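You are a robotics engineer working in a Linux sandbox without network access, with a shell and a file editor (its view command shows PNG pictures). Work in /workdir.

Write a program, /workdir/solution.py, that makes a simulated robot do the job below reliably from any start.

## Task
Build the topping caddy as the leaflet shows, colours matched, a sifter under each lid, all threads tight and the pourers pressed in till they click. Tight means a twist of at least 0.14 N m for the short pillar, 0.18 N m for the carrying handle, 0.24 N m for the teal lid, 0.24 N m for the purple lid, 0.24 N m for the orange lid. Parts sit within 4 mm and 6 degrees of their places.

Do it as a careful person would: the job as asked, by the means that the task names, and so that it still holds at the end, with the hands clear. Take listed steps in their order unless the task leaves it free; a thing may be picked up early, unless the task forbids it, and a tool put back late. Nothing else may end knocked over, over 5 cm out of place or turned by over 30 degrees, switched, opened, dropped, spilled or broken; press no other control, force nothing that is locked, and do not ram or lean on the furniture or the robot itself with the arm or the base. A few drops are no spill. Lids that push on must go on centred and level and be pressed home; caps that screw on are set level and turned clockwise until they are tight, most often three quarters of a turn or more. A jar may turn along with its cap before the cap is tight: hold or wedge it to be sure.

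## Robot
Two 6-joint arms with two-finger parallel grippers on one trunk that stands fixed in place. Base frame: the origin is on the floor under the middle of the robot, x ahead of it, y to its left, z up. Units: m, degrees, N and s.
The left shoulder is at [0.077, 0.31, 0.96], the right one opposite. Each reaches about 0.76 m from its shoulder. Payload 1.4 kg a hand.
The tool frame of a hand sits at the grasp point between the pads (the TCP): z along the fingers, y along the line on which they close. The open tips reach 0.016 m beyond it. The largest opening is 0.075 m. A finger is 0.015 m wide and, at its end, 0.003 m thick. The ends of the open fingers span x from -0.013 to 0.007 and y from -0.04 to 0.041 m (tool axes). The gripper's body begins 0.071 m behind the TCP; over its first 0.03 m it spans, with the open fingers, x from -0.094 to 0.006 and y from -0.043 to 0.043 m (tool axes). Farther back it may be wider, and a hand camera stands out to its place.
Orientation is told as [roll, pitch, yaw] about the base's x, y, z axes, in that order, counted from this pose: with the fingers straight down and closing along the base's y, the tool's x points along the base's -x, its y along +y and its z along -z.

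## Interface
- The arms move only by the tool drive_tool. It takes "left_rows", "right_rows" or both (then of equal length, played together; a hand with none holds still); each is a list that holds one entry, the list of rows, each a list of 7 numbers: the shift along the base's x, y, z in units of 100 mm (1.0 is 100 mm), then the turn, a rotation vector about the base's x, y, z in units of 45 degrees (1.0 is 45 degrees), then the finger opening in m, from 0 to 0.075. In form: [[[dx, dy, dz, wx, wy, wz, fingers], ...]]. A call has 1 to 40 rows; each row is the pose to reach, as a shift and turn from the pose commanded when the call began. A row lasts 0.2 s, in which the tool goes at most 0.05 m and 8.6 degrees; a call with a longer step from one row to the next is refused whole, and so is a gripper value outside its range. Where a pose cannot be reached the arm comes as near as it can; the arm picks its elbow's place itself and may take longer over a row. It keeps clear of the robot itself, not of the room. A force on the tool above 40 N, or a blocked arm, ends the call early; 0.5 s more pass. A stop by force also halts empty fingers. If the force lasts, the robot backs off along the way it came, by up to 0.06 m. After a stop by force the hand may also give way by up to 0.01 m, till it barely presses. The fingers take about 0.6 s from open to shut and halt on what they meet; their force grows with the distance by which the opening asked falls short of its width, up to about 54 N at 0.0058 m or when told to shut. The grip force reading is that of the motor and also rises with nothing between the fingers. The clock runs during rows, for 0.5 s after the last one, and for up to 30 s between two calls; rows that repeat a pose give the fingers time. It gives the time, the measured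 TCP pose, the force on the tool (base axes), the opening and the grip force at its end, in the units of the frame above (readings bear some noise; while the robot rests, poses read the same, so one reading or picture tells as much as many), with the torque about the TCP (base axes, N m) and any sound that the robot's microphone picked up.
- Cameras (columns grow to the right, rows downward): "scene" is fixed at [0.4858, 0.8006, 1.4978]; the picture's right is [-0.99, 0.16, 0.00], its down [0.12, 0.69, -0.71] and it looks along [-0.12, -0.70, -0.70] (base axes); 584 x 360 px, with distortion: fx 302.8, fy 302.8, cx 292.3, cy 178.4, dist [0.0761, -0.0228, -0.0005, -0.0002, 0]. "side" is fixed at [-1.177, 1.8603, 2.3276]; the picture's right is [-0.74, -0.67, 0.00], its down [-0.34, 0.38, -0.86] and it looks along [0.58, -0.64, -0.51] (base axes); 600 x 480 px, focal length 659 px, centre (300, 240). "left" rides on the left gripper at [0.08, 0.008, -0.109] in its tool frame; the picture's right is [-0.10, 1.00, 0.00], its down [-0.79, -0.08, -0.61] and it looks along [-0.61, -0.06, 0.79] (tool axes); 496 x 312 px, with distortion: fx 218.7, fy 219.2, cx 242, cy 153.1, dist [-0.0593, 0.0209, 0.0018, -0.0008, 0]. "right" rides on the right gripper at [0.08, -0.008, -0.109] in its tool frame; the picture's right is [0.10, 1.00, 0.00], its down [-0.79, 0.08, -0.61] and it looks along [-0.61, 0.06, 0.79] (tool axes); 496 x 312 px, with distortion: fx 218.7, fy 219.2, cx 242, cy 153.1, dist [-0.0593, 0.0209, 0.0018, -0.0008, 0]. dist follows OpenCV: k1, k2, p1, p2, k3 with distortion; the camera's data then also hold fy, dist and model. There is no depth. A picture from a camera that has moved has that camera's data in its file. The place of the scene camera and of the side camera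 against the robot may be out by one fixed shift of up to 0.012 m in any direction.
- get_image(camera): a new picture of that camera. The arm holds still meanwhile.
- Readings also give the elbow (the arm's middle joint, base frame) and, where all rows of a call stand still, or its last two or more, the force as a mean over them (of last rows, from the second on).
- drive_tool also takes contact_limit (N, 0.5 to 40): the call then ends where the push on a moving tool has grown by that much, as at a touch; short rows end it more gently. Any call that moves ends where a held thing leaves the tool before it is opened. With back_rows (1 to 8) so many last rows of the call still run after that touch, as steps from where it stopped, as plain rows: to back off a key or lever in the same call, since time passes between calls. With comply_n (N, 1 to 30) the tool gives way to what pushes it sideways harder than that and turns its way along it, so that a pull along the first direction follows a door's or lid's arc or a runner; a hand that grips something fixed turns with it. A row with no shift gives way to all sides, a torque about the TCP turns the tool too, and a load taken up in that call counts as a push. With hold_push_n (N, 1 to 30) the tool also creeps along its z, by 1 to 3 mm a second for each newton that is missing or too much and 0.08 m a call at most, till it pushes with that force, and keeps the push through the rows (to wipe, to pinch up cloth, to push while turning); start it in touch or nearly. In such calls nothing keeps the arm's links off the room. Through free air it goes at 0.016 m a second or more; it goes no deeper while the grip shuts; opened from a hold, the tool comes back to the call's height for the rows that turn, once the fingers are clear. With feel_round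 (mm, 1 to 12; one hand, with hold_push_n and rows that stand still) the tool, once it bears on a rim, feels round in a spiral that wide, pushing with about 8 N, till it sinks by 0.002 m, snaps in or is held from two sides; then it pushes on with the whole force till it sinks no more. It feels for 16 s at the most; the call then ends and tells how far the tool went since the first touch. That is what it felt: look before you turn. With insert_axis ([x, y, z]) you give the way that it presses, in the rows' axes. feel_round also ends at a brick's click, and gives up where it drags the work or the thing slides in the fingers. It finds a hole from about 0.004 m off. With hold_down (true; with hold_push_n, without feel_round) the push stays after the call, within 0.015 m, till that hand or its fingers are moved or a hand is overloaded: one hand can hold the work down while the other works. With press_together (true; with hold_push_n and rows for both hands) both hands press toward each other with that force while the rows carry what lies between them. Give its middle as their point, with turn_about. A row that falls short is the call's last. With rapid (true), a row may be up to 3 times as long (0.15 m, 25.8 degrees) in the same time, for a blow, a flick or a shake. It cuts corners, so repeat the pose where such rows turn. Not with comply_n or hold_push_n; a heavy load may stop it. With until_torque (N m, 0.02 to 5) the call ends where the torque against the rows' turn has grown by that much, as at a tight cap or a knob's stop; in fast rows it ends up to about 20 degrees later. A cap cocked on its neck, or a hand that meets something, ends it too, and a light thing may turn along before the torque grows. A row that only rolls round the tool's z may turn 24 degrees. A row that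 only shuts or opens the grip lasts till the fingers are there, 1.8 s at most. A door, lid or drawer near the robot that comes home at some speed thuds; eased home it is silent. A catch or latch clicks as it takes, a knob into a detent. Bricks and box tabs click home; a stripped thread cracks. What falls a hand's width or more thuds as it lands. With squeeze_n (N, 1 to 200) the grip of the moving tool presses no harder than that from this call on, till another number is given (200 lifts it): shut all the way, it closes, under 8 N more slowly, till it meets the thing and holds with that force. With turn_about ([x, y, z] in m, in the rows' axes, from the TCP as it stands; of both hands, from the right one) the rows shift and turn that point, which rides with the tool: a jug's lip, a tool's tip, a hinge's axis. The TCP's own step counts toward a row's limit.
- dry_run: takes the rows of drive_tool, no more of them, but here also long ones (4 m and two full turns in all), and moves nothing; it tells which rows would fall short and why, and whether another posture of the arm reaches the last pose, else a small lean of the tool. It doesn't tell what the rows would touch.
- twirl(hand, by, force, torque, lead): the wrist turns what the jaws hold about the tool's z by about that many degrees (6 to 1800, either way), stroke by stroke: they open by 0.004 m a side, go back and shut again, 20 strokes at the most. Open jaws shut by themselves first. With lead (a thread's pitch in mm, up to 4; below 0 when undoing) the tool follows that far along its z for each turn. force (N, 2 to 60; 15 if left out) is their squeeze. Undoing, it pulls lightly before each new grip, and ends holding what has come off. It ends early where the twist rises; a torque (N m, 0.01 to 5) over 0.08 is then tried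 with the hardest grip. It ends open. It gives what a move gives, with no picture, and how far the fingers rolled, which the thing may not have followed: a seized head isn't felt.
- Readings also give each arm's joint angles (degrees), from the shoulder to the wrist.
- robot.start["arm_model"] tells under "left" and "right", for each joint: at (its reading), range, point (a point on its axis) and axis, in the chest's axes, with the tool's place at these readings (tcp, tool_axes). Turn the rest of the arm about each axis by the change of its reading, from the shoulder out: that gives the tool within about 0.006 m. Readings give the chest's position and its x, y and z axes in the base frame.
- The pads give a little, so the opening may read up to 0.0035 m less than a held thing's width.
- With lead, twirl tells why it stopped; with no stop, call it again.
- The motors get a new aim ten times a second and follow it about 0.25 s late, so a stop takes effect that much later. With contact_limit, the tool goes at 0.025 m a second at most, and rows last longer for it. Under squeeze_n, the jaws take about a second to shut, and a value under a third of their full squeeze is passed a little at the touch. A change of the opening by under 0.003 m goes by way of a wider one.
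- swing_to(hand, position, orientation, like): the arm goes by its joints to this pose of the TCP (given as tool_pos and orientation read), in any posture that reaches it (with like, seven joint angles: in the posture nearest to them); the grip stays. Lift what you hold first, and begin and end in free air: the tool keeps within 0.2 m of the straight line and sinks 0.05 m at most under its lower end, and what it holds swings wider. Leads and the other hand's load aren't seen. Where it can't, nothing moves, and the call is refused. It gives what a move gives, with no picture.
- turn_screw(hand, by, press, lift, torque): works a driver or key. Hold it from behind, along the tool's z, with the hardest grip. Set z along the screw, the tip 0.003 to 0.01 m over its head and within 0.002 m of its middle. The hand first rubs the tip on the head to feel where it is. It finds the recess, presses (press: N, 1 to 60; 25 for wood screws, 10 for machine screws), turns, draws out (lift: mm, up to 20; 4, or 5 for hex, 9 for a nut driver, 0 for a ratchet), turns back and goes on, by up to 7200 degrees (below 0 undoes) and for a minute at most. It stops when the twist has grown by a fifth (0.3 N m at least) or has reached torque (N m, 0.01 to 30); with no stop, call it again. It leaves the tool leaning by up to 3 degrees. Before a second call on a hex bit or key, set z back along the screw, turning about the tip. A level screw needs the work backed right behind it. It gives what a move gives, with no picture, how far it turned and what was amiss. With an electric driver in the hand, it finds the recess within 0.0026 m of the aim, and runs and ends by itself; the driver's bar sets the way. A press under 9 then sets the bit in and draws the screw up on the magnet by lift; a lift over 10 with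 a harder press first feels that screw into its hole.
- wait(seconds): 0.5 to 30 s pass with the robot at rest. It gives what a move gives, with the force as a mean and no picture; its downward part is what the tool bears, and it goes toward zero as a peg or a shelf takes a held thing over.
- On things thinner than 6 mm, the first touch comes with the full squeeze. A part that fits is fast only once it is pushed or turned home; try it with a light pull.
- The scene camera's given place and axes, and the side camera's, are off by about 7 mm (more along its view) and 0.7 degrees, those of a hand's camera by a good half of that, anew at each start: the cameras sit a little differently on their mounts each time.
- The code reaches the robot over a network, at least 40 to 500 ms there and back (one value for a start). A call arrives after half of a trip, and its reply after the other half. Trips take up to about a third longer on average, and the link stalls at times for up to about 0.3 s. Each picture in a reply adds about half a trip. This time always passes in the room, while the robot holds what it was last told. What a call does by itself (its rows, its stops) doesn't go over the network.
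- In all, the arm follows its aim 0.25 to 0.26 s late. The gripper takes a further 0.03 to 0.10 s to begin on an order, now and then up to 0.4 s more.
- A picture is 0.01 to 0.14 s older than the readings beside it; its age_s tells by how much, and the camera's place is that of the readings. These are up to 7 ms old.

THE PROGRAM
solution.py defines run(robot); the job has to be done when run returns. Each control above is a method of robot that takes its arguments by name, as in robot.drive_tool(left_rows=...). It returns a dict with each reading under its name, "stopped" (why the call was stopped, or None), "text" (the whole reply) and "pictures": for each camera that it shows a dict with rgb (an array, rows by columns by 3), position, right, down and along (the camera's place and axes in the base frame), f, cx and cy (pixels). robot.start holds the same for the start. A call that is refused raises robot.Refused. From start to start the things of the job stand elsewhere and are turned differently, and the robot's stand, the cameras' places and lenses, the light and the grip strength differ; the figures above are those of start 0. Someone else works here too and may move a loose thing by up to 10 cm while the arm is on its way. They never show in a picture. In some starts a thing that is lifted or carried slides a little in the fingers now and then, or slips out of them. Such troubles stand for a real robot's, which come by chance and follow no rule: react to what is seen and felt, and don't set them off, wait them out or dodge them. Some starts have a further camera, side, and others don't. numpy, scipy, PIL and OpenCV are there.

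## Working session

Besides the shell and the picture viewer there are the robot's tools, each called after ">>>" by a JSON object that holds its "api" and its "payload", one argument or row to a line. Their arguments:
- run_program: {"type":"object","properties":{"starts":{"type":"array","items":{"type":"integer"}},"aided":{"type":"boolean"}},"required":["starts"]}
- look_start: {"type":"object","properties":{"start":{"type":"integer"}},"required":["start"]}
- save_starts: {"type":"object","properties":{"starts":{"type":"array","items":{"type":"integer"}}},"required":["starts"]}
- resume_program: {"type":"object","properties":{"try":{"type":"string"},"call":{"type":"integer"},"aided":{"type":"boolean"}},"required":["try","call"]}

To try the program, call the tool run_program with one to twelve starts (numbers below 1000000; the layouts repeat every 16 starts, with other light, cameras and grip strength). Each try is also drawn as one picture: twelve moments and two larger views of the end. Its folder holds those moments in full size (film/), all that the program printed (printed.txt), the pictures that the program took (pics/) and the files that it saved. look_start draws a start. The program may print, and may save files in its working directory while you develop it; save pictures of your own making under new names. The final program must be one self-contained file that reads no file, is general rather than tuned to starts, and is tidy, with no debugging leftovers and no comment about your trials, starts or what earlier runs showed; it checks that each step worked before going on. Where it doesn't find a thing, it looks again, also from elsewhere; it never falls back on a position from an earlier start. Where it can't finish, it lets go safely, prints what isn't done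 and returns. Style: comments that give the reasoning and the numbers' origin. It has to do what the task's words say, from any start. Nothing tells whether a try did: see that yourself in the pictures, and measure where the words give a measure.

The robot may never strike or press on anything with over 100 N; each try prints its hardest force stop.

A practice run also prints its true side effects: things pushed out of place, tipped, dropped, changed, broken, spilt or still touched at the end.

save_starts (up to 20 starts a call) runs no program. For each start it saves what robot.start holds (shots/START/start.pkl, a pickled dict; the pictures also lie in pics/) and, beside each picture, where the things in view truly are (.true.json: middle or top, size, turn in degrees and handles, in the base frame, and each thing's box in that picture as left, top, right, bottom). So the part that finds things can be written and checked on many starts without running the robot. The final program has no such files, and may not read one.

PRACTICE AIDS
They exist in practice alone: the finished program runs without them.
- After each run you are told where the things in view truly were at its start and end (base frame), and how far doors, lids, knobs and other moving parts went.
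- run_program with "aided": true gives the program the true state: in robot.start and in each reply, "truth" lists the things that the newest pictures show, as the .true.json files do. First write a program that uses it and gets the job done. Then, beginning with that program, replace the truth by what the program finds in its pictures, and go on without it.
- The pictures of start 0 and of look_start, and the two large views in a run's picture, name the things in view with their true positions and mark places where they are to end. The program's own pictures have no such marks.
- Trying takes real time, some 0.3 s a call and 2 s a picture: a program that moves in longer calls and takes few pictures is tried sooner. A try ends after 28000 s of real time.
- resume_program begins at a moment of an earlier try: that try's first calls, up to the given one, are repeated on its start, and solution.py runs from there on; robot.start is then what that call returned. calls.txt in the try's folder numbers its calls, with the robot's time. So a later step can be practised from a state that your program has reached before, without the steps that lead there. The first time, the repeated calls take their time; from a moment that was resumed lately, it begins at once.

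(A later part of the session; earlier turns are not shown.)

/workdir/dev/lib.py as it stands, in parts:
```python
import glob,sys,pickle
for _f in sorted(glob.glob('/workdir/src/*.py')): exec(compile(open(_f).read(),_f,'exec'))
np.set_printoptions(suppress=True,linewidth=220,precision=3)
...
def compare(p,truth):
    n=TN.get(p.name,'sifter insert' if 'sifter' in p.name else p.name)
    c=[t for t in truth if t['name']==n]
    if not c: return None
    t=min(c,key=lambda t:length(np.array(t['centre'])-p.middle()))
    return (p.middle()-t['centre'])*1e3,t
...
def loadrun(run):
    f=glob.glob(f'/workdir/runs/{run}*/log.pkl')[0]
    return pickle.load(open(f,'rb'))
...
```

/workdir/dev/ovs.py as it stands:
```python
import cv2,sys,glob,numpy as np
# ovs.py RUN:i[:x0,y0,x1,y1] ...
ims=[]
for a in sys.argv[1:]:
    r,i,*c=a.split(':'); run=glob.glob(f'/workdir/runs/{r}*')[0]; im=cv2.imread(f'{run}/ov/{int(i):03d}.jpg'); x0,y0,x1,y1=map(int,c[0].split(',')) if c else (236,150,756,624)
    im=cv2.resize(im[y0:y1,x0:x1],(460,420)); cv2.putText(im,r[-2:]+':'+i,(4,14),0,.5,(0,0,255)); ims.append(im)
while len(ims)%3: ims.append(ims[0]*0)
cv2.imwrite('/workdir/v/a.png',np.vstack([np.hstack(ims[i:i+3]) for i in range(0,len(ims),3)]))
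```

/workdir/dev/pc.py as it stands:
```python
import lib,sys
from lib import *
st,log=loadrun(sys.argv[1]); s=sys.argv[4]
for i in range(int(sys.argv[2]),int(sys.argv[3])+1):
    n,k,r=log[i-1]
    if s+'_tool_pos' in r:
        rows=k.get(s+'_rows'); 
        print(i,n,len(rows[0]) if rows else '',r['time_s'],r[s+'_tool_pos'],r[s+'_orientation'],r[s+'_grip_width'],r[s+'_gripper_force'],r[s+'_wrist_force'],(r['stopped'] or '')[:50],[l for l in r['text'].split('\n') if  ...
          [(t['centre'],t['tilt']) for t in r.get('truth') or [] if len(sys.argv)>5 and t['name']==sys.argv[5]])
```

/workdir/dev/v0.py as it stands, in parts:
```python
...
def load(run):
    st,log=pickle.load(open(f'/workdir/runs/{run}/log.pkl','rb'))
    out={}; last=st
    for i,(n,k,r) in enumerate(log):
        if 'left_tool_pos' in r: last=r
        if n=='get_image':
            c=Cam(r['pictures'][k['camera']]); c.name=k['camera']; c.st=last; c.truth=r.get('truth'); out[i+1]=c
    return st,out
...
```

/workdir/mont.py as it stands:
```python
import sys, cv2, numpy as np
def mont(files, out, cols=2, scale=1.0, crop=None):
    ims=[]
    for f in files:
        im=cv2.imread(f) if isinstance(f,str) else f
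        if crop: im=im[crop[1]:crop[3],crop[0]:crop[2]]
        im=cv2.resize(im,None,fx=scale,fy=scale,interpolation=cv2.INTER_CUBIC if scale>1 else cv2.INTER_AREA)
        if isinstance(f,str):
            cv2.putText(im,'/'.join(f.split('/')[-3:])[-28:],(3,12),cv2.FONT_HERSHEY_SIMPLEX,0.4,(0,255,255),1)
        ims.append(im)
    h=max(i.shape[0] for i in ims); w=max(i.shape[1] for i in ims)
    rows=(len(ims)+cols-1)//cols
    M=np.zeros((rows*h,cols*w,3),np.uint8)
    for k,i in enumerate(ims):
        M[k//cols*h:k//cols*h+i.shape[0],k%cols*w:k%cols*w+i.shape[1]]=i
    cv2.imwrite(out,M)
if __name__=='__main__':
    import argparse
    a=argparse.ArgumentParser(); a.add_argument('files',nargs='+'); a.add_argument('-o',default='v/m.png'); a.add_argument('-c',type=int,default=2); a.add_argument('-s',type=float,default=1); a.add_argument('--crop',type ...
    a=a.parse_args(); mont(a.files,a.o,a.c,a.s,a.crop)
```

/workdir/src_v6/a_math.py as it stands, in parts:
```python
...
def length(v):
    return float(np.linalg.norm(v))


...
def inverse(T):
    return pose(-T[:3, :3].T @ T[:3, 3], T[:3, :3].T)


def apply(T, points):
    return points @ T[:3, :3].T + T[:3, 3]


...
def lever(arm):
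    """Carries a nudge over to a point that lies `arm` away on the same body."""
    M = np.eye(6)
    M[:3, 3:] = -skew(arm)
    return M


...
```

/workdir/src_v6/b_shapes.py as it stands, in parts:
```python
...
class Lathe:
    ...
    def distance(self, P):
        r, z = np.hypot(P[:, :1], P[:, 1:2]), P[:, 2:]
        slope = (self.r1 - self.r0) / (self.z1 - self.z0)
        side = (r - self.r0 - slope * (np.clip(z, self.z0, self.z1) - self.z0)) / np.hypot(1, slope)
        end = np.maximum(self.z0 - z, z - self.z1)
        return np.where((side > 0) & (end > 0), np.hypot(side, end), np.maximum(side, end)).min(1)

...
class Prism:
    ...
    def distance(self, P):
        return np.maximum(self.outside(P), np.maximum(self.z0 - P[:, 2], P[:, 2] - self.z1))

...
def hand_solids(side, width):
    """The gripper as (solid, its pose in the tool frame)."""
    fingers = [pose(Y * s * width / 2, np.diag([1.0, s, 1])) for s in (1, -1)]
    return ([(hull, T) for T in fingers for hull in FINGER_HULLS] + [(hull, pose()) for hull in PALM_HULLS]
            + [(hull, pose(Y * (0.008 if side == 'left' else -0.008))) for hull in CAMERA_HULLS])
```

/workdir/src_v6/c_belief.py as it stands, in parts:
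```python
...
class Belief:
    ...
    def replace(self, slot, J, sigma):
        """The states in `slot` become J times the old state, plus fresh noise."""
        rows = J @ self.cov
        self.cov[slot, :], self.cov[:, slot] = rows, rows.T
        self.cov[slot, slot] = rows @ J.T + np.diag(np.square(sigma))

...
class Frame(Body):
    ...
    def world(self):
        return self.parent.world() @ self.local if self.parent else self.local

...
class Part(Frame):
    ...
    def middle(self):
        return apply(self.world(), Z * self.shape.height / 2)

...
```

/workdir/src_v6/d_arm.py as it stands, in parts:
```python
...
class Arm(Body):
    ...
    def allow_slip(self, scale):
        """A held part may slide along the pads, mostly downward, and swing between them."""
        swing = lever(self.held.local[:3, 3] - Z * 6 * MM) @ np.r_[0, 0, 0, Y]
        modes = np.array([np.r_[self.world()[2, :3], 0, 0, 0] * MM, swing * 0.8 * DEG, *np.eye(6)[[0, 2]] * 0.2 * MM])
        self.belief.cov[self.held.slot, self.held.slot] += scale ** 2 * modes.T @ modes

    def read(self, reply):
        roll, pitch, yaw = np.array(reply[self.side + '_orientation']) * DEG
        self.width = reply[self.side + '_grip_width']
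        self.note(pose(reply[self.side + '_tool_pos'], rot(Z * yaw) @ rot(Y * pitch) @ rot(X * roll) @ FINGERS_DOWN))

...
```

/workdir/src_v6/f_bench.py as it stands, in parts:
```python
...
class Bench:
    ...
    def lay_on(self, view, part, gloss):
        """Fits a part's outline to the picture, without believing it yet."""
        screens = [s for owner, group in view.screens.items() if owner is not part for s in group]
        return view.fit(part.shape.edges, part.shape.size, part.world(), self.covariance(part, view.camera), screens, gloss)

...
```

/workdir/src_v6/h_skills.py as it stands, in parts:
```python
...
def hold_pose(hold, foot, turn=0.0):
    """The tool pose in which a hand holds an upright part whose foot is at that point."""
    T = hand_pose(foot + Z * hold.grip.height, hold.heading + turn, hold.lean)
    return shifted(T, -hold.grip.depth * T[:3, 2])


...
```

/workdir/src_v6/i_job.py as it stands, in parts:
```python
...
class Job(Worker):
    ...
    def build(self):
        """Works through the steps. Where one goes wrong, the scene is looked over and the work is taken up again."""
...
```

```bash
cd /workdir/runs; sed -n '/DONE purple lid/,/DONE purple shaker/p' 037_start54/log.txt | grep -v BLOCKED | cut -c1-150; cd ../dev; python3 pc.py 037_start54 554 590 left "purple shaker" | cut -c1-200; python3 ovs.py 037_start54:569 037_start54:576 037_start54:579 037_start54:581 
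```

```text
[547] DONE purple lid [ 0. -0. -0.] t0.0 ? [372  11 796] -28.0 0 [421  -2 757] -103.0 0 wall 1014 cpu 55
## checkpoint done17 call 547 t=1093.0
[547] score purple shaker 0.97
[547] plan purple shaker left h 94 lean 45 head -13 tilt 0
[549]    see l purple shaker 86/98 s 2.1 [ 0.7  0.6 -1.5  0.3  0.1 -0. ]
[559]    meeting 1.00 [0.33 0.04 0.96] 90 220
[562]    see r purple shaker 64/106 s 1.2 [ 0.9 -2.6  0.2 -0.8 -0.5 -0. ]
[566]    stroke -52 -0.09 [1.6, -0.8, 1.0] STOP ? [333  40 995] -65.0 0
     twist 0.32 -55.9 ? [340  40 995] -68.0 1 
     twist 0.42 -60.6 ? [343  40 994] -71.0 1 
     twist 0.23 -65.1 ? [344  40 993] -76.0 1 
     twist 0.51 -69.1 ? [346  39 992] -79.0 1 
[576]    see r purple shaker 73/105 s 0.7 [ 0.1 -1.4  0.2 -0.5 -0.3  0.5]
[579]    see l purple shaker 77/118 s 1.8 [-3.3  1.5  1.7  0.7  1.4 -0.1]
    doubt 1.84 at 159
[581]    see r base 20/29 s 0.9 [-0.4 -0.2 -0.7 -0.1 -0.   0.1]
[581]    see r purple shaker 40/59 s 2.8 [-4.1 -8.   5.3 -0.6 -0.7  0.3]
    doubt 0.56 at -152
[640]    see l purple shaker 79/135 s 3.4 [-7.4  3.3  7.3 -0.6 -0.6  0. ]
    doubt 2.49 at 159
[642]    see r base 14/26 s 0.9 [ 0.9  1.1 -0.8  0.  -0.1 -0. ]
[642]    see r purple shaker 66/74 s 0.7 [-0.6 -0.6  0.6  0.8 -0.2 -0.4]
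    doubt 1.71 at 47
[644]    see r base 66/77 s 1.2 [-0.1  0.8 -1.1  0.1  0.1 -0.1]
[644]    see r purple shaker 55/63 s 2.8 [ 3.1  2.9 -2.8 -1.2 -0.5  0.2]
    doubt 0.76 at -152
[654]    lowered closed shaker 3.0 [0.8 1.5 3. ] err [-2 -2 8]t2 F [-2.5, 0.8, 5.8]
## checkpoint purple_shaker_in call 654 t=1263.1
[658]    see l purple shaker 92/95 s 2.5 [-1.2  0.5 -0.7  0.6  0.7  0. ]
[658] DONE purple shaker [-0.3 -1.5 -0.2] t0.5 [371   9 796] -30.0 0 [421  -2 757] -103.0 0 [421  -2 757] -103.0 0 wall 1253 cpu 64
554 drive_tool 4 1105.4 [0.3683, 0.0112, 0.8605] [1.2, -43.5, -15.0] 0.0514 56.0 [-0.1, 0.3, -1.2]  [] [([0.371, 0.011, 0.796], 1)]
555 drive_tool 4 1106.7 [0.3673, 0.0119, 0.8704] [1.2, -43.4, -15.1] 0.0514 55.8 [0.1, 0.6, -1.5]  [] [([0.37, 0.011, 0.806], 1)]
556 drive_tool 4 1108.1 [0.3673, 0.0116, 0.8803] [1.5, -43.3, -15.5] 0.0514 55.4 [1.0, -0.8, -0.5]  [] [([0.369, 0.011, 0.816], 1)]
557 drive_tool 4 1109.5 [0.3673, 0.0119, 0.8904] [1.4, -43.5, -15.4] 0.0514 55.2 [-2.3, 3.5, -1.8]  [] [([0.369, 0.011, 0.826], 1)]
558 drive_tool 4 1110.9 [0.3685, 0.0126, 0.9006] [1.3, -43.7, -15.0] 0.0514 55.4 [-0.2, -0.4, -1.5]  [] [([0.37, 0.011, 0.836], 1)]
559 drive_tool 3 1112.1 [0.3683, 0.0139, 0.9033] [1.4, -43.6, -15.1] 0.0514 55.8 [1.1, -0.3, -1.8]  [] [([0.369, 0.012, 0.839], 1)]
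560 drive_tool 11 1115.3 [0.3342, 0.0462, 1.0592] [0.4, -44.3, -51.6] 0.0514 55.7 [-0.3, 0.3, -1.3]  [] [([0.333, 0.04, 0.995], 1)]
561 drive_tool  1121.1 [0.3342, 0.0461, 1.0594] [0.4, -44.3, -51.6] 0.0514 55.3 [0.2, -0.1, -0.9]  [] [([0.333, 0.04, 0.995], 1)]
563 drive_tool  1123.3 [0.3343, 0.0462, 1.0594] [0.4, -44.3, -51.6] 0.0514 55.5 [-0.1, -0.4, -1.6]  [] [([0.333, 0.04, 0.996], 1)]
564 drive_tool  1124.3 [0.3343, 0.0462, 1.0595] [0.4, -44.3, -51.6] 0.0514 55.5 [0.4, -0.4, -1.2]  [] [([0.333, 0.04, 0.996], 1)]
565 drive_tool  1125.9 [0.3341, 0.0461, 1.0594] [0.3, -44.3, -51.6] 0.0514 55.8 [-0.2, -0.2, -1.0]  [] [([0.333, 0.04, 0.995], 1)]
566 drive_tool 10 1126.8 [0.3351, 0.0462, 1.0584] [-0.3, -44.1, -53.5] 0.0514 55.7 [1.6, -0.8, 1.0] stopped in row 2 (left hand): the torque grew by t [] [([0.333, 0.04, 0.995], 0)]
567 drive_tool 4 1128.2 [0.341, 0.046, 1.058] [-0.7, -44.6, -56.8] 0.0514 55.5 [-1.1, -0.7, -1.3]  [] [([0.34, 0.04, 0.995], 1)]
568 drive_tool 4 1129.6 [0.3438, 0.0457, 1.0578] [-0.9, -45.0, -61.4] 0.0514 55.6 [-2.2, 0.1, -1.9]  [] [([0.343, 0.04, 0.994], 1)]
569 drive_tool 4 1130.9 [0.3446, 0.0455, 1.057] [-0.7, -44.9, -66.0] 0.0514 55.5 [-1.8, 0.5, -1.1]  [] [([0.344, 0.04, 0.993], 1)]
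570 drive_tool 4 1132.3 [0.3481, 0.0453, 1.0561] [-1.3, -45.1, -69.6] 0.0514 55.7 [-1.2, -1.4, 0.0]  [] [([0.346, 0.039, 0.992], 1)]
571 drive_tool 2 1133.3 [0.3482, 0.0454, 1.0557] [-1.8, -45.0, -68.7] 0.0514 55.8 [-0.7, -0.1, 0.5]  [] [([0.345, 0.039, 0.992], 1)]
572 drive_tool 1 1134.0 [0.3482, 0.0454, 1.0557] [-1.9, -45.0, -68.7] 0.0514 55.5 [-0.7, 0.5, 1.7]  [] [([0.345, 0.039, 0.992], 1)]
573 drive_tool  1135.0 [0.3481, 0.0455, 1.0556] [-1.8, -44.9, -68.8] 0.0514 55.4 [-0.1, 0.2, 0.7]  [] [([0.345, 0.039, 0.992], 1)]
574 drive_tool  1135.8 [0.348, 0.0454, 1.0555] [-1.9, -44.9, -68.7] 0.0514 55.8 [-0.1, -0.1, 0.6]  [] [([0.345, 0.039, 0.992], 1)]
575 drive_tool  1137.4 [0.348, 0.0454, 1.0554] [-1.9, -44.9, -68.7] 0.0514 55.7 [0.1, -0.3, 0.1]  [] [([0.345, 0.039, 0.992], 1)]
577 drive_tool  1143.1 [0.348, 0.0453, 1.0547] [-1.9, -44.9, -68.7] 0.0514 55.8 [-0.2, 0.8, -0.6]  [] [([0.345, 0.039, 0.991], 1)]
578 drive_tool 13 1146.5 [0.3717, 0.012, 0.903] [1.0, -42.0, -22.5] 0.0514 55.9 [-1.6, 2.1, -0.9]  [] [([0.371, 0.011, 0.839], 2)]
580 drive_tool  1150.9 [0.3711, 0.0114, 0.903] [1.0, -42.0, -22.6] 0.0514 55.9 [0.4, 0.9, -0.1]  [] [([0.371, 0.011, 0.839], 2)]
582 drive_tool  1154.7 [0.371, 0.0114, 0.9028] [1.1, -42.0, -22.6] 0.0514 56.9 [1.4, 1.2, 0.3]  [] [([0.371, 0.011, 0.838], 2)]
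583 drive_tool 3 1155.9 [0.3687, 0.0112, 0.8912] [1.0, -44.3, -22.4] 0.0514 55.5 [0.7, -0.4, -0.9]  [] [([0.371, 0.01, 0.827], 1)]
584 drive_tool 2 1156.8 [0.3697, 0.0125, 0.8926] [1.1, -44.5, -22.4] 0.0514 56.1 [-0.5, -0.4, -1.9]  [] [([0.371, 0.01, 0.828], 1)]
585 drive_tool 3 1158.0 [0.37, 0.0126, 0.8866] [0.4, -44.8, -22.0] 0.0514 55.2 [-0.1, 0.1, -1.0]  [] [([0.372, 0.009, 0.823], 1)]
586 drive_tool 3 1159.2 [0.3695, 0.0129, 0.8806] [0.5, -44.6, -22.1] 0.0514 55.5 [-0.2, 0.0, -0.5]  [] [([0.371, 0.01, 0.817], 1)]
587 drive_tool 3 1160.3 [0.3686, 0.012, 0.8739] [0.7, -44.8, -22.4] 0.0514 55.9 [-0.6, -0.9, -1.2]  [] [([0.371, 0.01, 0.81], 1)]
588 drive_tool 3 1161.5 [0.3684, 0.0107, 0.8679] [0.7, -44.8, -22.5] 0.0514 56.0 [-0.1, -0.3, -0.4]  [] [([0.371, 0.009, 0.804], 1)]
589 drive_tool 3 1162.7 [0.3693, 0.0118, 0.8675] [0.7, -44.9, -22.4] 0.0514 55.9 [-2.0, 0.5, 5.3]  [] [([0.371, 0.009, 0.804], 1)]
590 drive_tool 37 1170.6 [0.3677, 0.0141, 0.8627] [0.8, -44.0, -22.5] 0.0514 55.1 [0.3, -0.4, -0.9]  [] [([0.369, 0.011, 0.799], 0)][ WARN:0@0.007] global loadsave.cpp:275 findDecoder imread_('/workdir/runs/037_start54/ov/569.jpg'): can't open/read file: check file path/integrity
Traceback (most recent call last):
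  File "/workdir/dev/ovs.py", line 6, in <module>
    im=cv2.resize(im[y0:y1,x0:x1],(460,420)); cv2.putText(im,r[-2:]+':'+i,(4,14),0,.5,(0,0,255)); ims.append(im)
                  ~~^^^^^^^^^^^^^
TypeError: 'NoneType' object is not subscriptable
```

```bash
cd /workdir/dev; cat ovs.py; python3 ovs.py 037_start54:562 037_start54:576 037_start54:579 037_start54:581 037_start54:640 037_start54:642
```

```text
import cv2,sys,glob,numpy as np
# ovs.py RUN:i[:x0,y0,x1,y1] ...
ims=[]
for a in sys.argv[1:]:
    r,i,*c=a.split(':'); run=glob.glob(f'/workdir/runs/{r}*')[0]; im=cv2.imread(f'{run}/ov/{int(i):03d}.jpg'); x0,y0,x1,y1=map(int,c[0].split(',')) if c else (236,150,756,624)
    im=cv2.resize(im[y0:y1,x0:x1],(460,420)); cv2.putText(im,r[-2:]+':'+i,(4,14),0,.5,(0,0,255)); ims.append(im)
while len(ims)%3: ims.append(ims[0]*0)
cv2.imwrite('/workdir/v/a.png',np.vstack([np.hstack(ims[i:i+3]) for i in range(0,len(ims),3)]))
```

View /workdir/v/a.png

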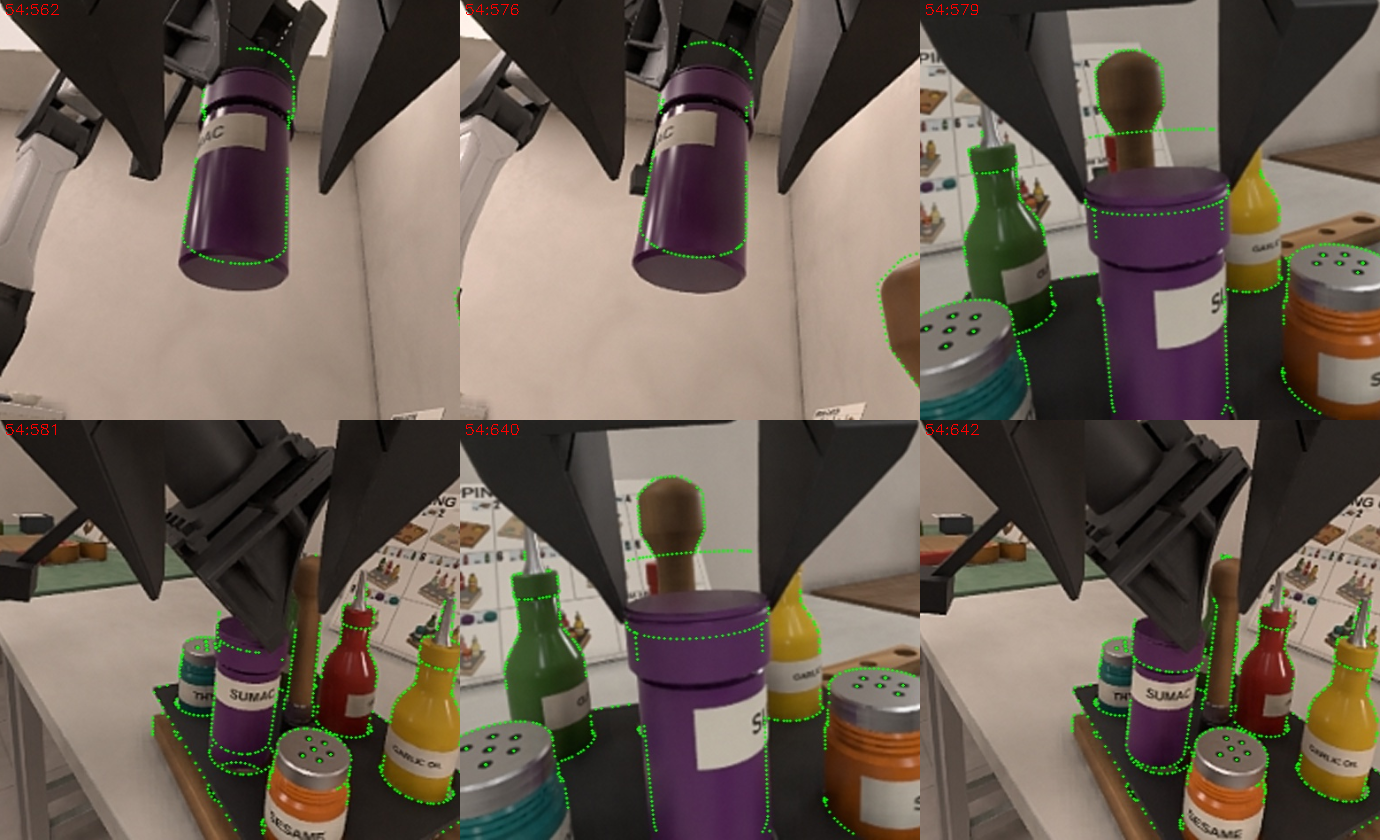

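```bash
cd /workdir/dev; cat > rep.py <<'E'
# deterministic replay of a logged try with the code it ran with (SRC=dir), and a hook
import os,sys,glob,pickle,types
SRC=os.environ.get('SRC','src')
lib=types.ModuleType('lib'); sys.modules['lib']=lib
exec(compile(open('/workdir/dev/lib.py').read().replace('/workdir/src/',f'/workdir/{SRC}/'),'lib.py','exec'),lib.__dict__)
from lib import *
class End(Exception): pass
class Replay:
    class Refused(Exception): pass
    def __init__(s,run): s.start,s.all=loadrun(run); s.log=[]; s.latest=s.start.get('truth') or []
    def __getattr__(s,name):
        if name.startswith('_'): raise AttributeError(name)
        def g(**k):
            if len(s.log)>=len(s.all): raise End('end')
            n,k0,r=s.all[len(s.log)]
            if n!=name or k.keys()!=k0.keys(): raise End('diverged at %d'%len(s.log))
            s.log.append((n,k0,r)); s.latest=r.get('truth') or s.latest; return r
        return g
def replay(run,cls):
    r=Replay(run); b=cls(r)
    try: b.build()
    except (End,Trouble) as x: print(run,x)
    return b
E
cat > h1.py <<'E'
from rep import *
class J(Job):
    def measure(s,view,part):
        if part.parent in s.arms:
            cov=s.belief.cov.copy(); f=s.lay_on(view,part,GLOSS); part.parent.allow_slip(10); g=s.lay_on(view,part,GLOSS); s.belief.cov=cov
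            L=s.robot.latest; c=compare(part,L); d=compare(s.base,L) if part is not s.base else None
            e=c[0]-(d[0] if d else 0)-[0,0,7*(part.shape.kind=='closed shaker')] if c else np.full(3,np.nan)
            if f.shown and g.shown:
                mid=lambda n:(lever(part.middle()-part.world()[:3,3])@n)[:3]/MM
                print(run[-2:],len(s.robot.log),'own' if view.camera.parent is part.parent else 'oth',part.shape.kind.replace(' ','_'),'%.2f %.2f %d'%(f.share,g.share,f.shown),'e1 %.1f e2 %.1f'%(length(e+mid(f.nudge)),length(e+mid(g.nudge))),'z %.1f %.1f %.1f'%(e[2],mid(f.nudge)[2],mid(g.nudge)[2]),flush=True)
        return super().measure(view,part)
for run in sys.argv[1:]: replay(run,J)
E
export OMP_NUM_THREADS=1; (SRC=src_v6 python3 h1.py 037_start5{3,4,5,6,7,8} > /tmp/h1a.txt 2>&1 &) ; SRC=src_v6 python3 h1.py 037_start{59,60,61,62,63,64} > /tmp/h1b.txt 2>&1; sleep 20; cat /tmp/h1?.txt | wc -l; cat /tmp/h1?.txt | awk '$6-$5>0.04 || $9>5 || NF<10'
```

```text
Still running in the background as job /tmp/bash_jobs.1000/eaf988fb4923 (pid 10213).
```

```bash
sleep 30; cat /tmp/h1?.txt | wc -l; cat /tmp/h1?.txt | awk '$6-$5>0.04 || $9>5 || NF<10'
```

```text
411
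53 116 own base 0.95 0.95 472 e1 6.8 e2 6.8 z 0.2 0.0 0.0
53 235 oth cruet 0.94 1.00 79 e1 1.9 e2 1.4 z 0.5 -0.5 -0.0
53 262 oth cruet 0.87 0.92 83 e1 3.6 e2 3.4 z -0.1 -0.5 -0.5
53 286 own cruet 0.88 0.92 112 e1 2.3 e2 1.6 z -0.7 1.1 1.4
53 492 own lid 0.98 0.98 60 e1 nan e2 nan z nan 0.2 0.2
53 494 oth lid 1.00 1.00 29 e1 nan e2 nan z nan -1.3 -1.3
53 603 own lid 0.89 0.89 66 e1 nan e2 nan z nan 1.3 1.3
the orange shaker slipped out of the fingers; trying again
53 710 own lid 0.94 0.93 69 e1 nan e2 nan z nan 0.7 0.8
54 382 own shaker 0.77 0.83 103 e1 2.2 e2 2.3 z 0.6 -0.5 -0.6
54 506 own lid 0.91 0.91 66 e1 nan e2 nan z nan -2.8 -2.8
54 562 oth closed_shaker 0.60 0.89 106 e1 12.4 e2 0.8 z 11.7 0.2 -12.3
54 576 oth closed_shaker 0.67 0.95 103 e1 14.3 e2 1.1 z 11.3 2.5 -12.4
54 579 own closed_shaker 0.71 0.92 121 e1 16.9 e2 2.7 z 13.7 2.9 -15.2
54 581 oth closed_shaker 0.68 0.76 59 e1 21.8 e2 2.5 z 13.8 5.4 -15.9
54 640 own closed_shaker 0.59 0.91 135 e1 21.6 e2 2.5 z 13.4 7.3 -14.5
54 642 oth closed_shaker 0.89 0.94 74 e1 7.0 e2 5.5 z 13.3 -9.2 -10.0
54 667 own lid 0.87 0.87 69 e1 nan e2 nan z nan 1.0 1.0
54 759 own lid 0.99 0.99 68 e1 nan e2 nan z nan 0.6 0.6
55 46 own pillar 0.88 0.94 65 e1 1.8 e2 1.8 z -0.3 -1.5 -1.5
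55 253 oth cruet 0.86 0.90 71 e1 1.5 e2 1.7 z 0.2 -0.7 -0.9
55 486 oth sifter 0.78 0.90 18 e1 11.7 e2 3.5 z -1.0 -5.2 -0.5
55 521 own lid 0.97 0.98 64 e1 nan e2 nan z nan 0.9 0.8
55 613 own lid 0.94 0.96 68 e1 nan e2 nan z nan 0.5 0.5
55 696 own lid 1.00 1.00 70 e1 nan e2 nan z nan -0.1 -0.1
56 116 own base 0.94 0.94 502 e1 9.9 e2 9.9 z 0.3 0.9 0.9
56 161 oth handle 0.83 0.88 104 e1 0.5 e2 2.4 z -1.1 0.9 1.2
56 241 own cruet 0.93 0.98 54 e1 2.4 e2 2.8 z -0.2 0.9 1.1
56 376 own shaker 0.67 0.78 108 e1 4.1 e2 3.7 z -0.6 0.1 0.1
56 488 oth sifter 0.90 0.89 20 e1 5.8 e2 1.9 z -1.0 -3.0 -0.4
56 506 own lid 0.94 0.99 66 e1 nan e2 nan z nan 0.2 0.3
56 610 own lid 0.93 0.94 68 e1 nan e2 nan z nan 1.0 1.1
56 705 own lid 0.95 0.95 66 e1 nan e2 nan z nan 0.3 0.3
57 490 oth sifter 0.91 0.96 23 e1 7.8 e2 4.9 z 0.4 -3.8 -2.6
57 508 own lid 0.98 0.98 61 e1 nan e2 nan z nan -0.5 -0.4
57 631 own lid 0.98 0.97 66 e1 nan e2 nan z nan 0.4 0.4
57 724 own lid 0.93 0.90 59 e1 nan e2 nan z nan 0.3 -0.0
57 791 own closed_shaker 0.87 0.91 133 e1 3.4 e2 2.5 z -1.1 -1.1 -0.9
58 159 own base 0.99 0.99 476 e1 6.2 e2 6.2 z 1.0 0.0 0.0
58 311 oth cruet 0.88 0.92 73 e1 1.0 e2 1.0 z 1.0 -0.6 -0.6
58 398 own pourer 0.88 0.95 67 e1 1.1 e2 1.0 z 1.0 -1.5 -1.3
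the teal shaker has slid in the fingers; trying again
58 465 own shaker 0.62 0.95 68 e1 10.0 e2 3.1 z -2.9 -1.4 3.2
the teal shaker has slid in the fingers; trying again
58 500 own shaker 0.69 0.94 95 e1 5.0 e2 5.9 z -2.2 0.9 2.1
58 603 own lid 0.96 0.95 67 e1 nan e2 nan z nan -0.1 -0.3
58 708 own lid 0.96 0.96 72 e1 nan e2 nan z nan -3.4 -3.4
58 800 own lid 1.00 1.00 70 e1 nan e2 nan z nan 0.2 0.2
59 122 own base 0.98 0.98 461 e1 5.5 e2 5.5 z 0.5 0.4 0.4
59 167 oth handle 0.90 0.96 105 e1 3.5 e2 2.6 z -0.9 0.0 0.8
59 280 oth cruet 0.82 0.86 73 e1 2.0 e2 1.7 z 0.5 -0.3 -0.2
59 524 own lid 0.97 0.97 65 e1 nan e2 nan z nan -0.2 -0.2
59 627 own lid 0.96 0.96 73 e1 nan e2 nan z nan 0.8 0.9
59 716 own lid 1.00 1.00 70 e1 nan e2 nan z nan -0.3 -0.3
60 40 oth pillar 0.87 0.93 15 e1 5.6 e2 7.0 z 0.5 -2.0 -2.3
the plate slipped out of the fingers; trying again
the left arm was stopped on its way: stopped in row 1 (left hand): the held thing left the tool; the commanded pose is now the measured one; trying again
60 475 oth sifter 0.86 0.91 22 e1 1.5 e2 3.3 z -0.8 -0.1 -0.9
60 536 own lid 0.97 0.97 63 e1 nan e2 nan z nan 0.2 0.2
the purple shaker slipped out of the fingers; trying again
not found: purple shaker; trying again
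not found: purple shaker; trying again
not found: purple shaker; trying again
not found: purple shaker; trying again
037_start60 not found: purple shaker
the pillar slipped out of the fingers; trying again
61 366 oth pourer 0.87 1.00 15 e1 2.8 e2 3.3 z -0.0 1.9 2.2
61 429 own shaker 0.65 0.73 109 e1 0.1 e2 1.8 z -0.9 0.9 1.3
61 500 oth sifter 0.84 0.86 37 e1 6.7 e2 6.4 z -0.4 -1.4 -1.1
61 555 own lid 1.00 1.00 63 e1 nan e2 nan z nan -0.1 -0.1
61 662 own lid 0.84 0.84 75 e1 nan e2 nan z nan 1.3 1.4
61 755 own lid 0.94 0.95 64 e1 nan e2 nan z nan -0.0 -0.2
62 121 own base 0.98 0.98 489 e1 13.7 e2 13.7 z -0.4 0.9 0.9
62 384 own shaker 0.69 0.82 105 e1 2.0 e2 2.0 z -0.5 0.7 0.6
62 510 own lid 0.90 0.90 62 e1 nan e2 nan z nan -0.2 -0.2
62 621 own lid 0.96 0.96 68 e1 nan e2 nan z nan 0.7 0.8
62 713 own lid 0.98 1.00 64 e1 nan e2 nan z nan 0.9 0.9
the pillar has slid in the fingers; trying again
63 61 oth pillar 0.78 1.00 36 e1 24.9 e2 1.0 z 0.9 5.9 -1.0
63 147 own base 0.97 0.97 478 e1 8.6 e2 8.6 z 0.0 -0.1 -0.1
63 276 own cruet 0.40 0.50 67 e1 13.5 e2 12.8 z 14.1 -0.6 -11.4
63 279 oth cruet 0.91 1.00 77 e1 1.8 e2 3.7 z 0.6 -0.1 -0.8
63 440 own shaker 0.73 0.78 110 e1 2.1 e2 2.1 z -1.8 0.5 0.7
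63 540 own lid 0.94 0.94 62 e1 nan e2 nan z nan -0.2 -0.2
63 642 own lid 0.86 0.86 70 e1 nan e2 nan z nan 1.9 1.9
63 738 own lid 1.00 1.00 68 e1 nan e2 nan z nan -0.1 -0.1
64 120 own base 0.96 0.96 463 e1 10.3 e2 10.3 z 0.8 0.2 0.2
the plate does not sit right; trying again
64 297 oth cruet 0.84 0.88 76 e1 1.4 e2 1.6 z 0.7 -0.3 -0.4
64 422 own shaker 0.67 0.83 105 e1 1.4 e2 1.6 z -1.0 0.7 0.6
64 525 own lid 0.87 0.89 67 e1 nan e2 nan z nan 0.7 -0.2
64 629 own lid 0.87 0.87 76 e1 nan e2 nan z nan 1.5 1.5
64 720 own lid 0.95 0.95 66 e1 nan e2 nan z nan 1.0 1.0
```

```bash
cd /workdir/dev; cat > sl6.py <<'E'
import lib,sys
from lib import *
nc=Counter()
for d in sorted(g for a in sys.argv[1:] for g in glob.glob(f'/workdir/runs/{a}*')):
    try: st,log=pickle.load(open(d+'/log.pkl','rb'))
    except Exception: continue
    for s in('left','right'):
        cur=None
        for i,(n,k,r) in enumerate(log,1):
            if s+'_tool_pos' not in r or not r.get('truth'): continue
            p=np.array(r[s+'_tool_pos']); w=r[s+'_grip_width']; shut=r[s+'_gripper_force']>20
            if not shut: cur=None; continue
            if cur is None:
                if w<.003: continue
                c=[t for t in r['truth'] if length((t['centre']-p)[:2])<.03 and t['name'] not in('caddy base',) and abs(t['centre'][2]-p[2])<.075]
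                want={22:'pillar',24:'pillar',26:'plate',27:'plate'}
                if not c: cur='?'; continue
                W={'pillar':22,'plate':28,'handle':30,'cruet':45,'pourer':23,'shaker':45,'insert':40,'lid':51}
                t=min(c,key=lambda t:min(abs(W[t['name'].split()[-1]]-w*1e3),abs(51-w*1e3)+1 if 'shaker' in t['name'] else 99)+100*length(t['centre']-p))
                cur=dict(name=t['name'],dz=p[2]-t['centre'][2],z0=p[2],pos=np.array(t['centre']),w=w,up=False,t0=r['time_s']); continue
            if cur=='?' or cur.get('end'): continue
            c=[t for t in r['truth'] if t['name']==cur['name']]
            if not c: continue
            t=min(c,key=lambda t:length(t['centre']-(p-Z*cur['dz'])))
            if not cur['up'] and p[2]>cur['z0']+.008: cur['up']=True; nc[cur['name'].split()[-1]+('C' if cur['w']>.049 else '')]+=1
            dz=p[2]-t['centre'][2]
            if cur['up'] and (dz-cur['dz']>.005 or w<.003):
                print(d[-11:],i,s[0],cur['name'],'w %.1f->%.1f'%(cur['w']*1e3,w*1e3),'slide %.0f'%((dz-cur['dz'])*1e3) if w>.003 else 'OUT','tilt',t['tilt'],'lift %.0f'%((p[2]-cur['z0'])*1e3))
                if w<.003: cur['end']=1
            cur['dz']=dz if dz-cur['dz']>.005 else .7*cur['dz']+.3*dz
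print(nc)
E
python3 sl6.py 028 029 033 034 035 036 037
```

```text
029_start32 253 r red cruet w 22.9->22.9 slide 10 tilt 0 lift 81
029_start32 276 r green cruet w 22.9->22.9 slide 8 tilt 0 lift 78
033_start32 114 l purple shaker w 46.2->45.8 slide 9 tilt 0 lift 77
033_start32 167 l teal shaker w 45.6->45.6 slide 10 tilt 1 lift 78
033_start32 9 r green cruet w 23.1->23.1 slide 7 tilt 1 lift 79
033_start32 267 r purple shaker w 51.1->51.1 slide 10 tilt 0 lift 10
033_start32 272 r purple shaker w 51.2->51.2 slide 10 tilt 0 lift 10
033_start32 277 r purple shaker w 50.8->50.8 slide 10 tilt 0 lift 10
033_start32 282 r purple shaker w 51.5->51.5 slide 10 tilt 0 lift 10
033_start32 287 r purple shaker w 50.9->50.9 slide 10 tilt 0 lift 10
033_start32 292 r purple shaker w 50.7->50.6 slide 11 tilt 0 lift 11
033_start32 297 r purple shaker w 51.5->51.5 slide 12 tilt 1 lift 11
033_start32 304 r purple shaker w 51.2->51.2 slide 11 tilt 1 lift 133
034_start33 388 l purple shaker w 44.9->44.9 slide 6 tilt 0 lift 76
034_start36 477 l purple shaker w 45.2->45.2 slide 7 tilt 1 lift 75
034_start36 516 l teal shaker w 46.5->46.5 slide 7 tilt 2 lift 72
034_start38 78 l short pillar w 22.3->22.0 slide 6 tilt 17 lift 7
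034_start38 487 r orange shaker w 44.8->0.0 OUT tilt 0 lift 152
034_start39 658 l purple shaker w 51.0->0.0 OUT tilt 0 lift 52
036_start41 158 r carrying handle w 30.2->30.2 slide 5 tilt 0 lift 95
036_start41 242 r red cruet w 23.4->23.4 slide 7 tilt 6 lift 80
036_start41 267 r green cruet w 45.6->45.6 slide 5 tilt 1 lift 74
036_start41 327 r green pourer w 24.6->24.6 slide 7 tilt 0 lift 162
036_start42 189 r carrying handle w 30.2->30.2 slide 6 tilt 0 lift 97
036_start42 347 r green pourer w 24.3->24.3 slide 7 tilt 2 lift 162
036_start44 44 l short pillar w 22.3->3.8 slide 27 tilt 13 lift 52
036_start44 438 l purple shaker w 45.1->45.1 slide 9 tilt 0 lift 79
036_start44 492 l teal shaker w 44.8->44.8 slide 8 tilt 1 lift 80
036_start44 528 l sifter insert w 40.4->40.4 slide 6 tilt 1 lift 120
036_start45 153 r carrying handle w 30.3->30.3 slide 6 tilt 0 lift 99
036_start45 238 r red cruet w 22.9->22.9 slide 8 tilt 1 lift 77
036_start45 333 r red cruet w 23.2->23.2 slide 8 tilt 0 lift 80
036_start46 272 r yellow cruet w 46.4->45.1 slide 28 tilt 0 lift 32
036_start47 434 l sifter insert w 40.4->40.4 slide 6 tilt 1 lift 114
036_start47 496 l sifter insert w 40.2->40.2 slide 6 tilt 1 lift 113
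036_start47 611 l purple shaker w 50.9->50.9 slide 5 tilt 2 lift 52
036_start48 347 l purple shaker w 46.0->46.0 slide 10 tilt 0 lift 80
036_start48 235 r red cruet w 22.8->22.8 slide 10 tilt 1 lift 79
036_start48 255 r green cruet w 23.5->23.5 slide 7 tilt 1 lift 77
036_start48 493 r purple shaker w 51.2->51.2 slide 10 tilt 0 lift 10
036_start48 498 r purple shaker w 51.3->51.3 slide 9 tilt 0 lift 9
036_start48 503 r purple shaker w 51.0->51.0 slide 10 tilt 1 lift 10
036_start48 508 r purple shaker w 51.4->51.4 slide 10 tilt 0 lift 10
036_start48 513 r purple shaker w 51.2->51.2 slide 10 tilt 1 lift 10
036_start48 518 r purple shaker w 50.8->50.8 slide 10 tilt 0 lift 10
036_start48 523 r purple shaker w 51.1->51.1 slide 11 tilt 0 lift 11
036_start48 528 r purple shaker w 51.1->51.1 slide 11 tilt 0 lift 11
036_start49 354 l purple shaker w 44.6->44.6 slide 7 tilt 0 lift 74
037_start53 647 r orange shaker w 50.8->0.0 OUT tilt 0 lift 39
037_start54 554 l purple shaker w 51.5->51.4 slide 12 tilt 1 lift 12
037_start56 375 l purple shaker w 45.2->45.2 slide 10 tilt 1 lift 76
037_start56 423 l teal shaker w 46.1->46.1 slide 10 tilt 2 lift 74
037_start56 166 r carrying handle w 30.3->30.3 slide 8 tilt 0 lift 78
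037_start56 267 r green cruet w 22.9->22.9 slide 8 tilt 1 lift 79
037_start56 520 r purple shaker w 51.5->51.5 slide 15 tilt 0 lift 15
037_start56 525 r purple shaker w 50.9->50.9 slide 15 tilt 1 lift 15
037_start56 530 r purple shaker w 51.3->51.3 slide 15 tilt 1 lift 15
037_start56 535 r purple shaker w 51.6->51.6 slide 15 tilt 1 lift 15
037_start56 540 r purple shaker w 50.8->50.8 slide 16 tilt 0 lift 16
037_start56 545 r purple shaker w 51.0->51.0 slide 16 tilt 1 lift 16
037_start56 550 r purple shaker w 51.6->51.6 slide 16 tilt 0 lift 16
037_start57 160 r carrying handle w 30.3->30.3 slide 5 tilt 0 lift 95
037_start57 244 r red cruet w 23.2->23.4 slide 8 tilt 4 lift 79
037_start57 271 r green cruet w 22.9->22.9 slide 7 tilt 1 lift 72
037_start58 463 l teal shaker w 45.3->41.0 slide 28 tilt 10 lift 32
037_start58 498 l teal shaker w 45.4->42.6 slide 29 tilt 3 lift 30
037_start58 201 r carrying handle w 30.3->30.3 slide 7 tilt 1 lift 95
037_start58 378 r green pourer w 24.4->24.4 slide 8 tilt 2 lift 165
037_start60 133 l guard plate w 26.8->0.0 OUT tilt 0 lift 34
037_start60 398 l purple shaker w 45.0->45.0 slide 8 tilt 1 lift 79
037_start60 449 l teal shaker w 44.8->44.8 slide 7 tilt 2 lift 76
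037_start60 598 l purple shaker w 51.2->0.0 OUT tilt 88 lift 185
037_start60 288 r green cruet w 22.8->22.8 slide 5 tilt 0 lift 77
037_start60 359 r green pourer w 24.6->24.6 slide 5 tilt 0 lift 161
037_start61 45 l short pillar w 21.8->0.0 OUT tilt 7 lift 48
037_start61 193 r carrying handle w 30.2->30.2 slide 7 tilt 1 lift 99
037_start61 280 r red cruet w 22.7->22.7 slide 10 tilt 2 lift 79
037_start61 309 r green cruet w 22.8->22.8 slide 6 tilt 1 lift 76
037_start61 363 r red pourer w 24.2->24.2 slide 7 tilt 0 lift 163
037_start61 385 r green pourer w 24.5->24.4 slide 7 tilt 0 lift 163
037_start62 383 l purple shaker w 44.4->44.4 slide 8 tilt 1 lift 75
037_start62 427 l teal shaker w 46.1->46.1 slide 8 tilt 2 lift 76
037_start63 32 l short pillar w 22.0->5.0 slide 29 tilt 1 lift 30
037_start63 170 l guard plate w 27.2->27.2 slide 9 tilt 1 lift 107
037_start63 502 l sifter insert w 40.0->40.0 slide 5 tilt 1 lift 116
037_start63 274 r red cruet w 22.9->22.7 slide 16 tilt 2 lift 29
037_start64 400 l purple shaker w 45.9->45.9 slide 9 tilt 2 lift 76
037_start64 268 r red cruet w 22.7->22.7 slide 10 tilt 0 lift 80
037_start64 294 r green cruet w 23.2->23.2 slide 8 tilt 0 lift 76
037_start64 537 r purple shaker w 50.9->50.9 slide 10 tilt 0 lift 10
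037_start64 542 r purple shaker w 51.4->51.4 slide 10 tilt 0 lift 10
037_start64 547 r purple shaker w 51.0->51.0 slide 10 tilt 0 lift 10
037_start64 552 r purple shaker w 51.1->51.1 slide 10 tilt 0 lift 10
037_start64 557 r purple shaker w 51.4->51.4 slide 10 tilt 0 lift 10
037_start64 562 r purple shaker w 50.7->50.7 slide 10 tilt 0 lift 10
037_start64 567 r purple shaker w 51.2->51.2 slide 10 tilt 0 lift 10
037_start64 572 r purple shaker w 51.4->50.7 slide 10 tilt 0 lift 10
Counter({'shakerC': 129, 'cruet': 93, 'shaker': 87, 'insert': 87, 'pourer': 85, 'pillar': 69, 'plate': 35, 'handle': 31})
```

```bash
cd /workdir/dev; cat > hg.py <<'E'
from lib import *
for top,foot in((94,16),(88,16),(85,16),(85,13)):
  for lean in (22.5,30,45,60):
    out=[]
    for rel in range(120,241,15):
        A=hold_pose(Hold(None,Grip(top*MM,6*MM,.0516),lean*DEG,rel*DEG),np.zeros(3)); B=hold_pose(Hold(None,Grip(foot*MM,6*MM,.045),np.pi/2,0),np.zeros(3))
        P=np.vstack([apply(A@T,s.skin) for s,T in hand_solids('left',.066)])
        out.append(min(s.distance(apply(inverse(B@T),P)).min() for s,T in hand_solids('right',.046))/MM)
    print(top,foot,lean,np.round(out))
E
python3 hg.py; grep -h meeting ../runs/037*/log.txt | awk '{print $3,$4,$5,$6,$7,$8,$9}' | sort | uniq -c; grep -h "plan .* h 94" ../runs/037*/log.txt | awk '{print $3,$5,$9}' | sort | uniq -c
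```

```text
94 16 22.5 [13. 12. 11. 13. 17. 13. 11. 12. 13.]
94 16 30 [14. 12. 16. 17. 30. 17. 16. 12. 14.]
94 16 45 [14. 15. 21. 28. 36. 28. 21. 15. 14.]
94 16 60 [12. 16. 21. 28. 37. 28. 21. 16. 12.]
88 16 22.5 [11. 11.  9. 11. 15. 11.  9. 11. 11.]
88 16 30 [12. 12. 15. 15. 28. 15. 15. 12. 12.]
88 16 45 [12. 13. 19. 26. 34. 26. 19. 13. 12.]
88 16 60 [11. 14. 19. 26. 33. 26. 19. 14. 11.]
85 16 22.5 [11. 10.  8. 11. 14. 11.  8. 10. 11.]
85 16 30 [11. 11. 14. 14. 27. 14. 14. 11. 11.]
85 16 45 [11. 12. 18. 25. 32. 25. 18. 12. 11.]
85 16 60 [11. 13. 18. 25. 31. 25. 18. 13. 11.]
85 13 22.5 [11. 11.  9. 11. 15. 11.  9. 11. 11.]
85 13 30 [12. 12. 15. 15. 28. 15. 15. 12. 12.]
85 13 45 [12. 13. 19. 26. 34. 26. 19. 13. 12.]
85 13 60 [11. 14. 19. 26. 33. 26. 19. 14. 11.]
      1 0.98 [0.33 0.04 0.93] 90 220 
      1 0.99 [ 0.33 -0.04 0.93] -90 190
      1 1.00 [ 0.33 -0.04 0.93] -90 190
      1 1.00 [ 0.33 -0.08 0.93] -90 190
      1 1.00 [ 0.33 -0.08 0.96] -90 170
      5 1.00 [0.33 0.04 0.93] 90 220 
     11 1.00 [0.33 0.04 0.96] 90 220 
     10 1.00 [0.33 0.04 0.96] 90 240 
      1 1.00 [0.33 0.08 0.93] 75 240 
      2 1.00 [0.36 0.04 0.93] 90 220 
      7 orange left 30
      5 orange right 30
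     12 purple left 45
      9 teal left 30
      2 teal left 38
```

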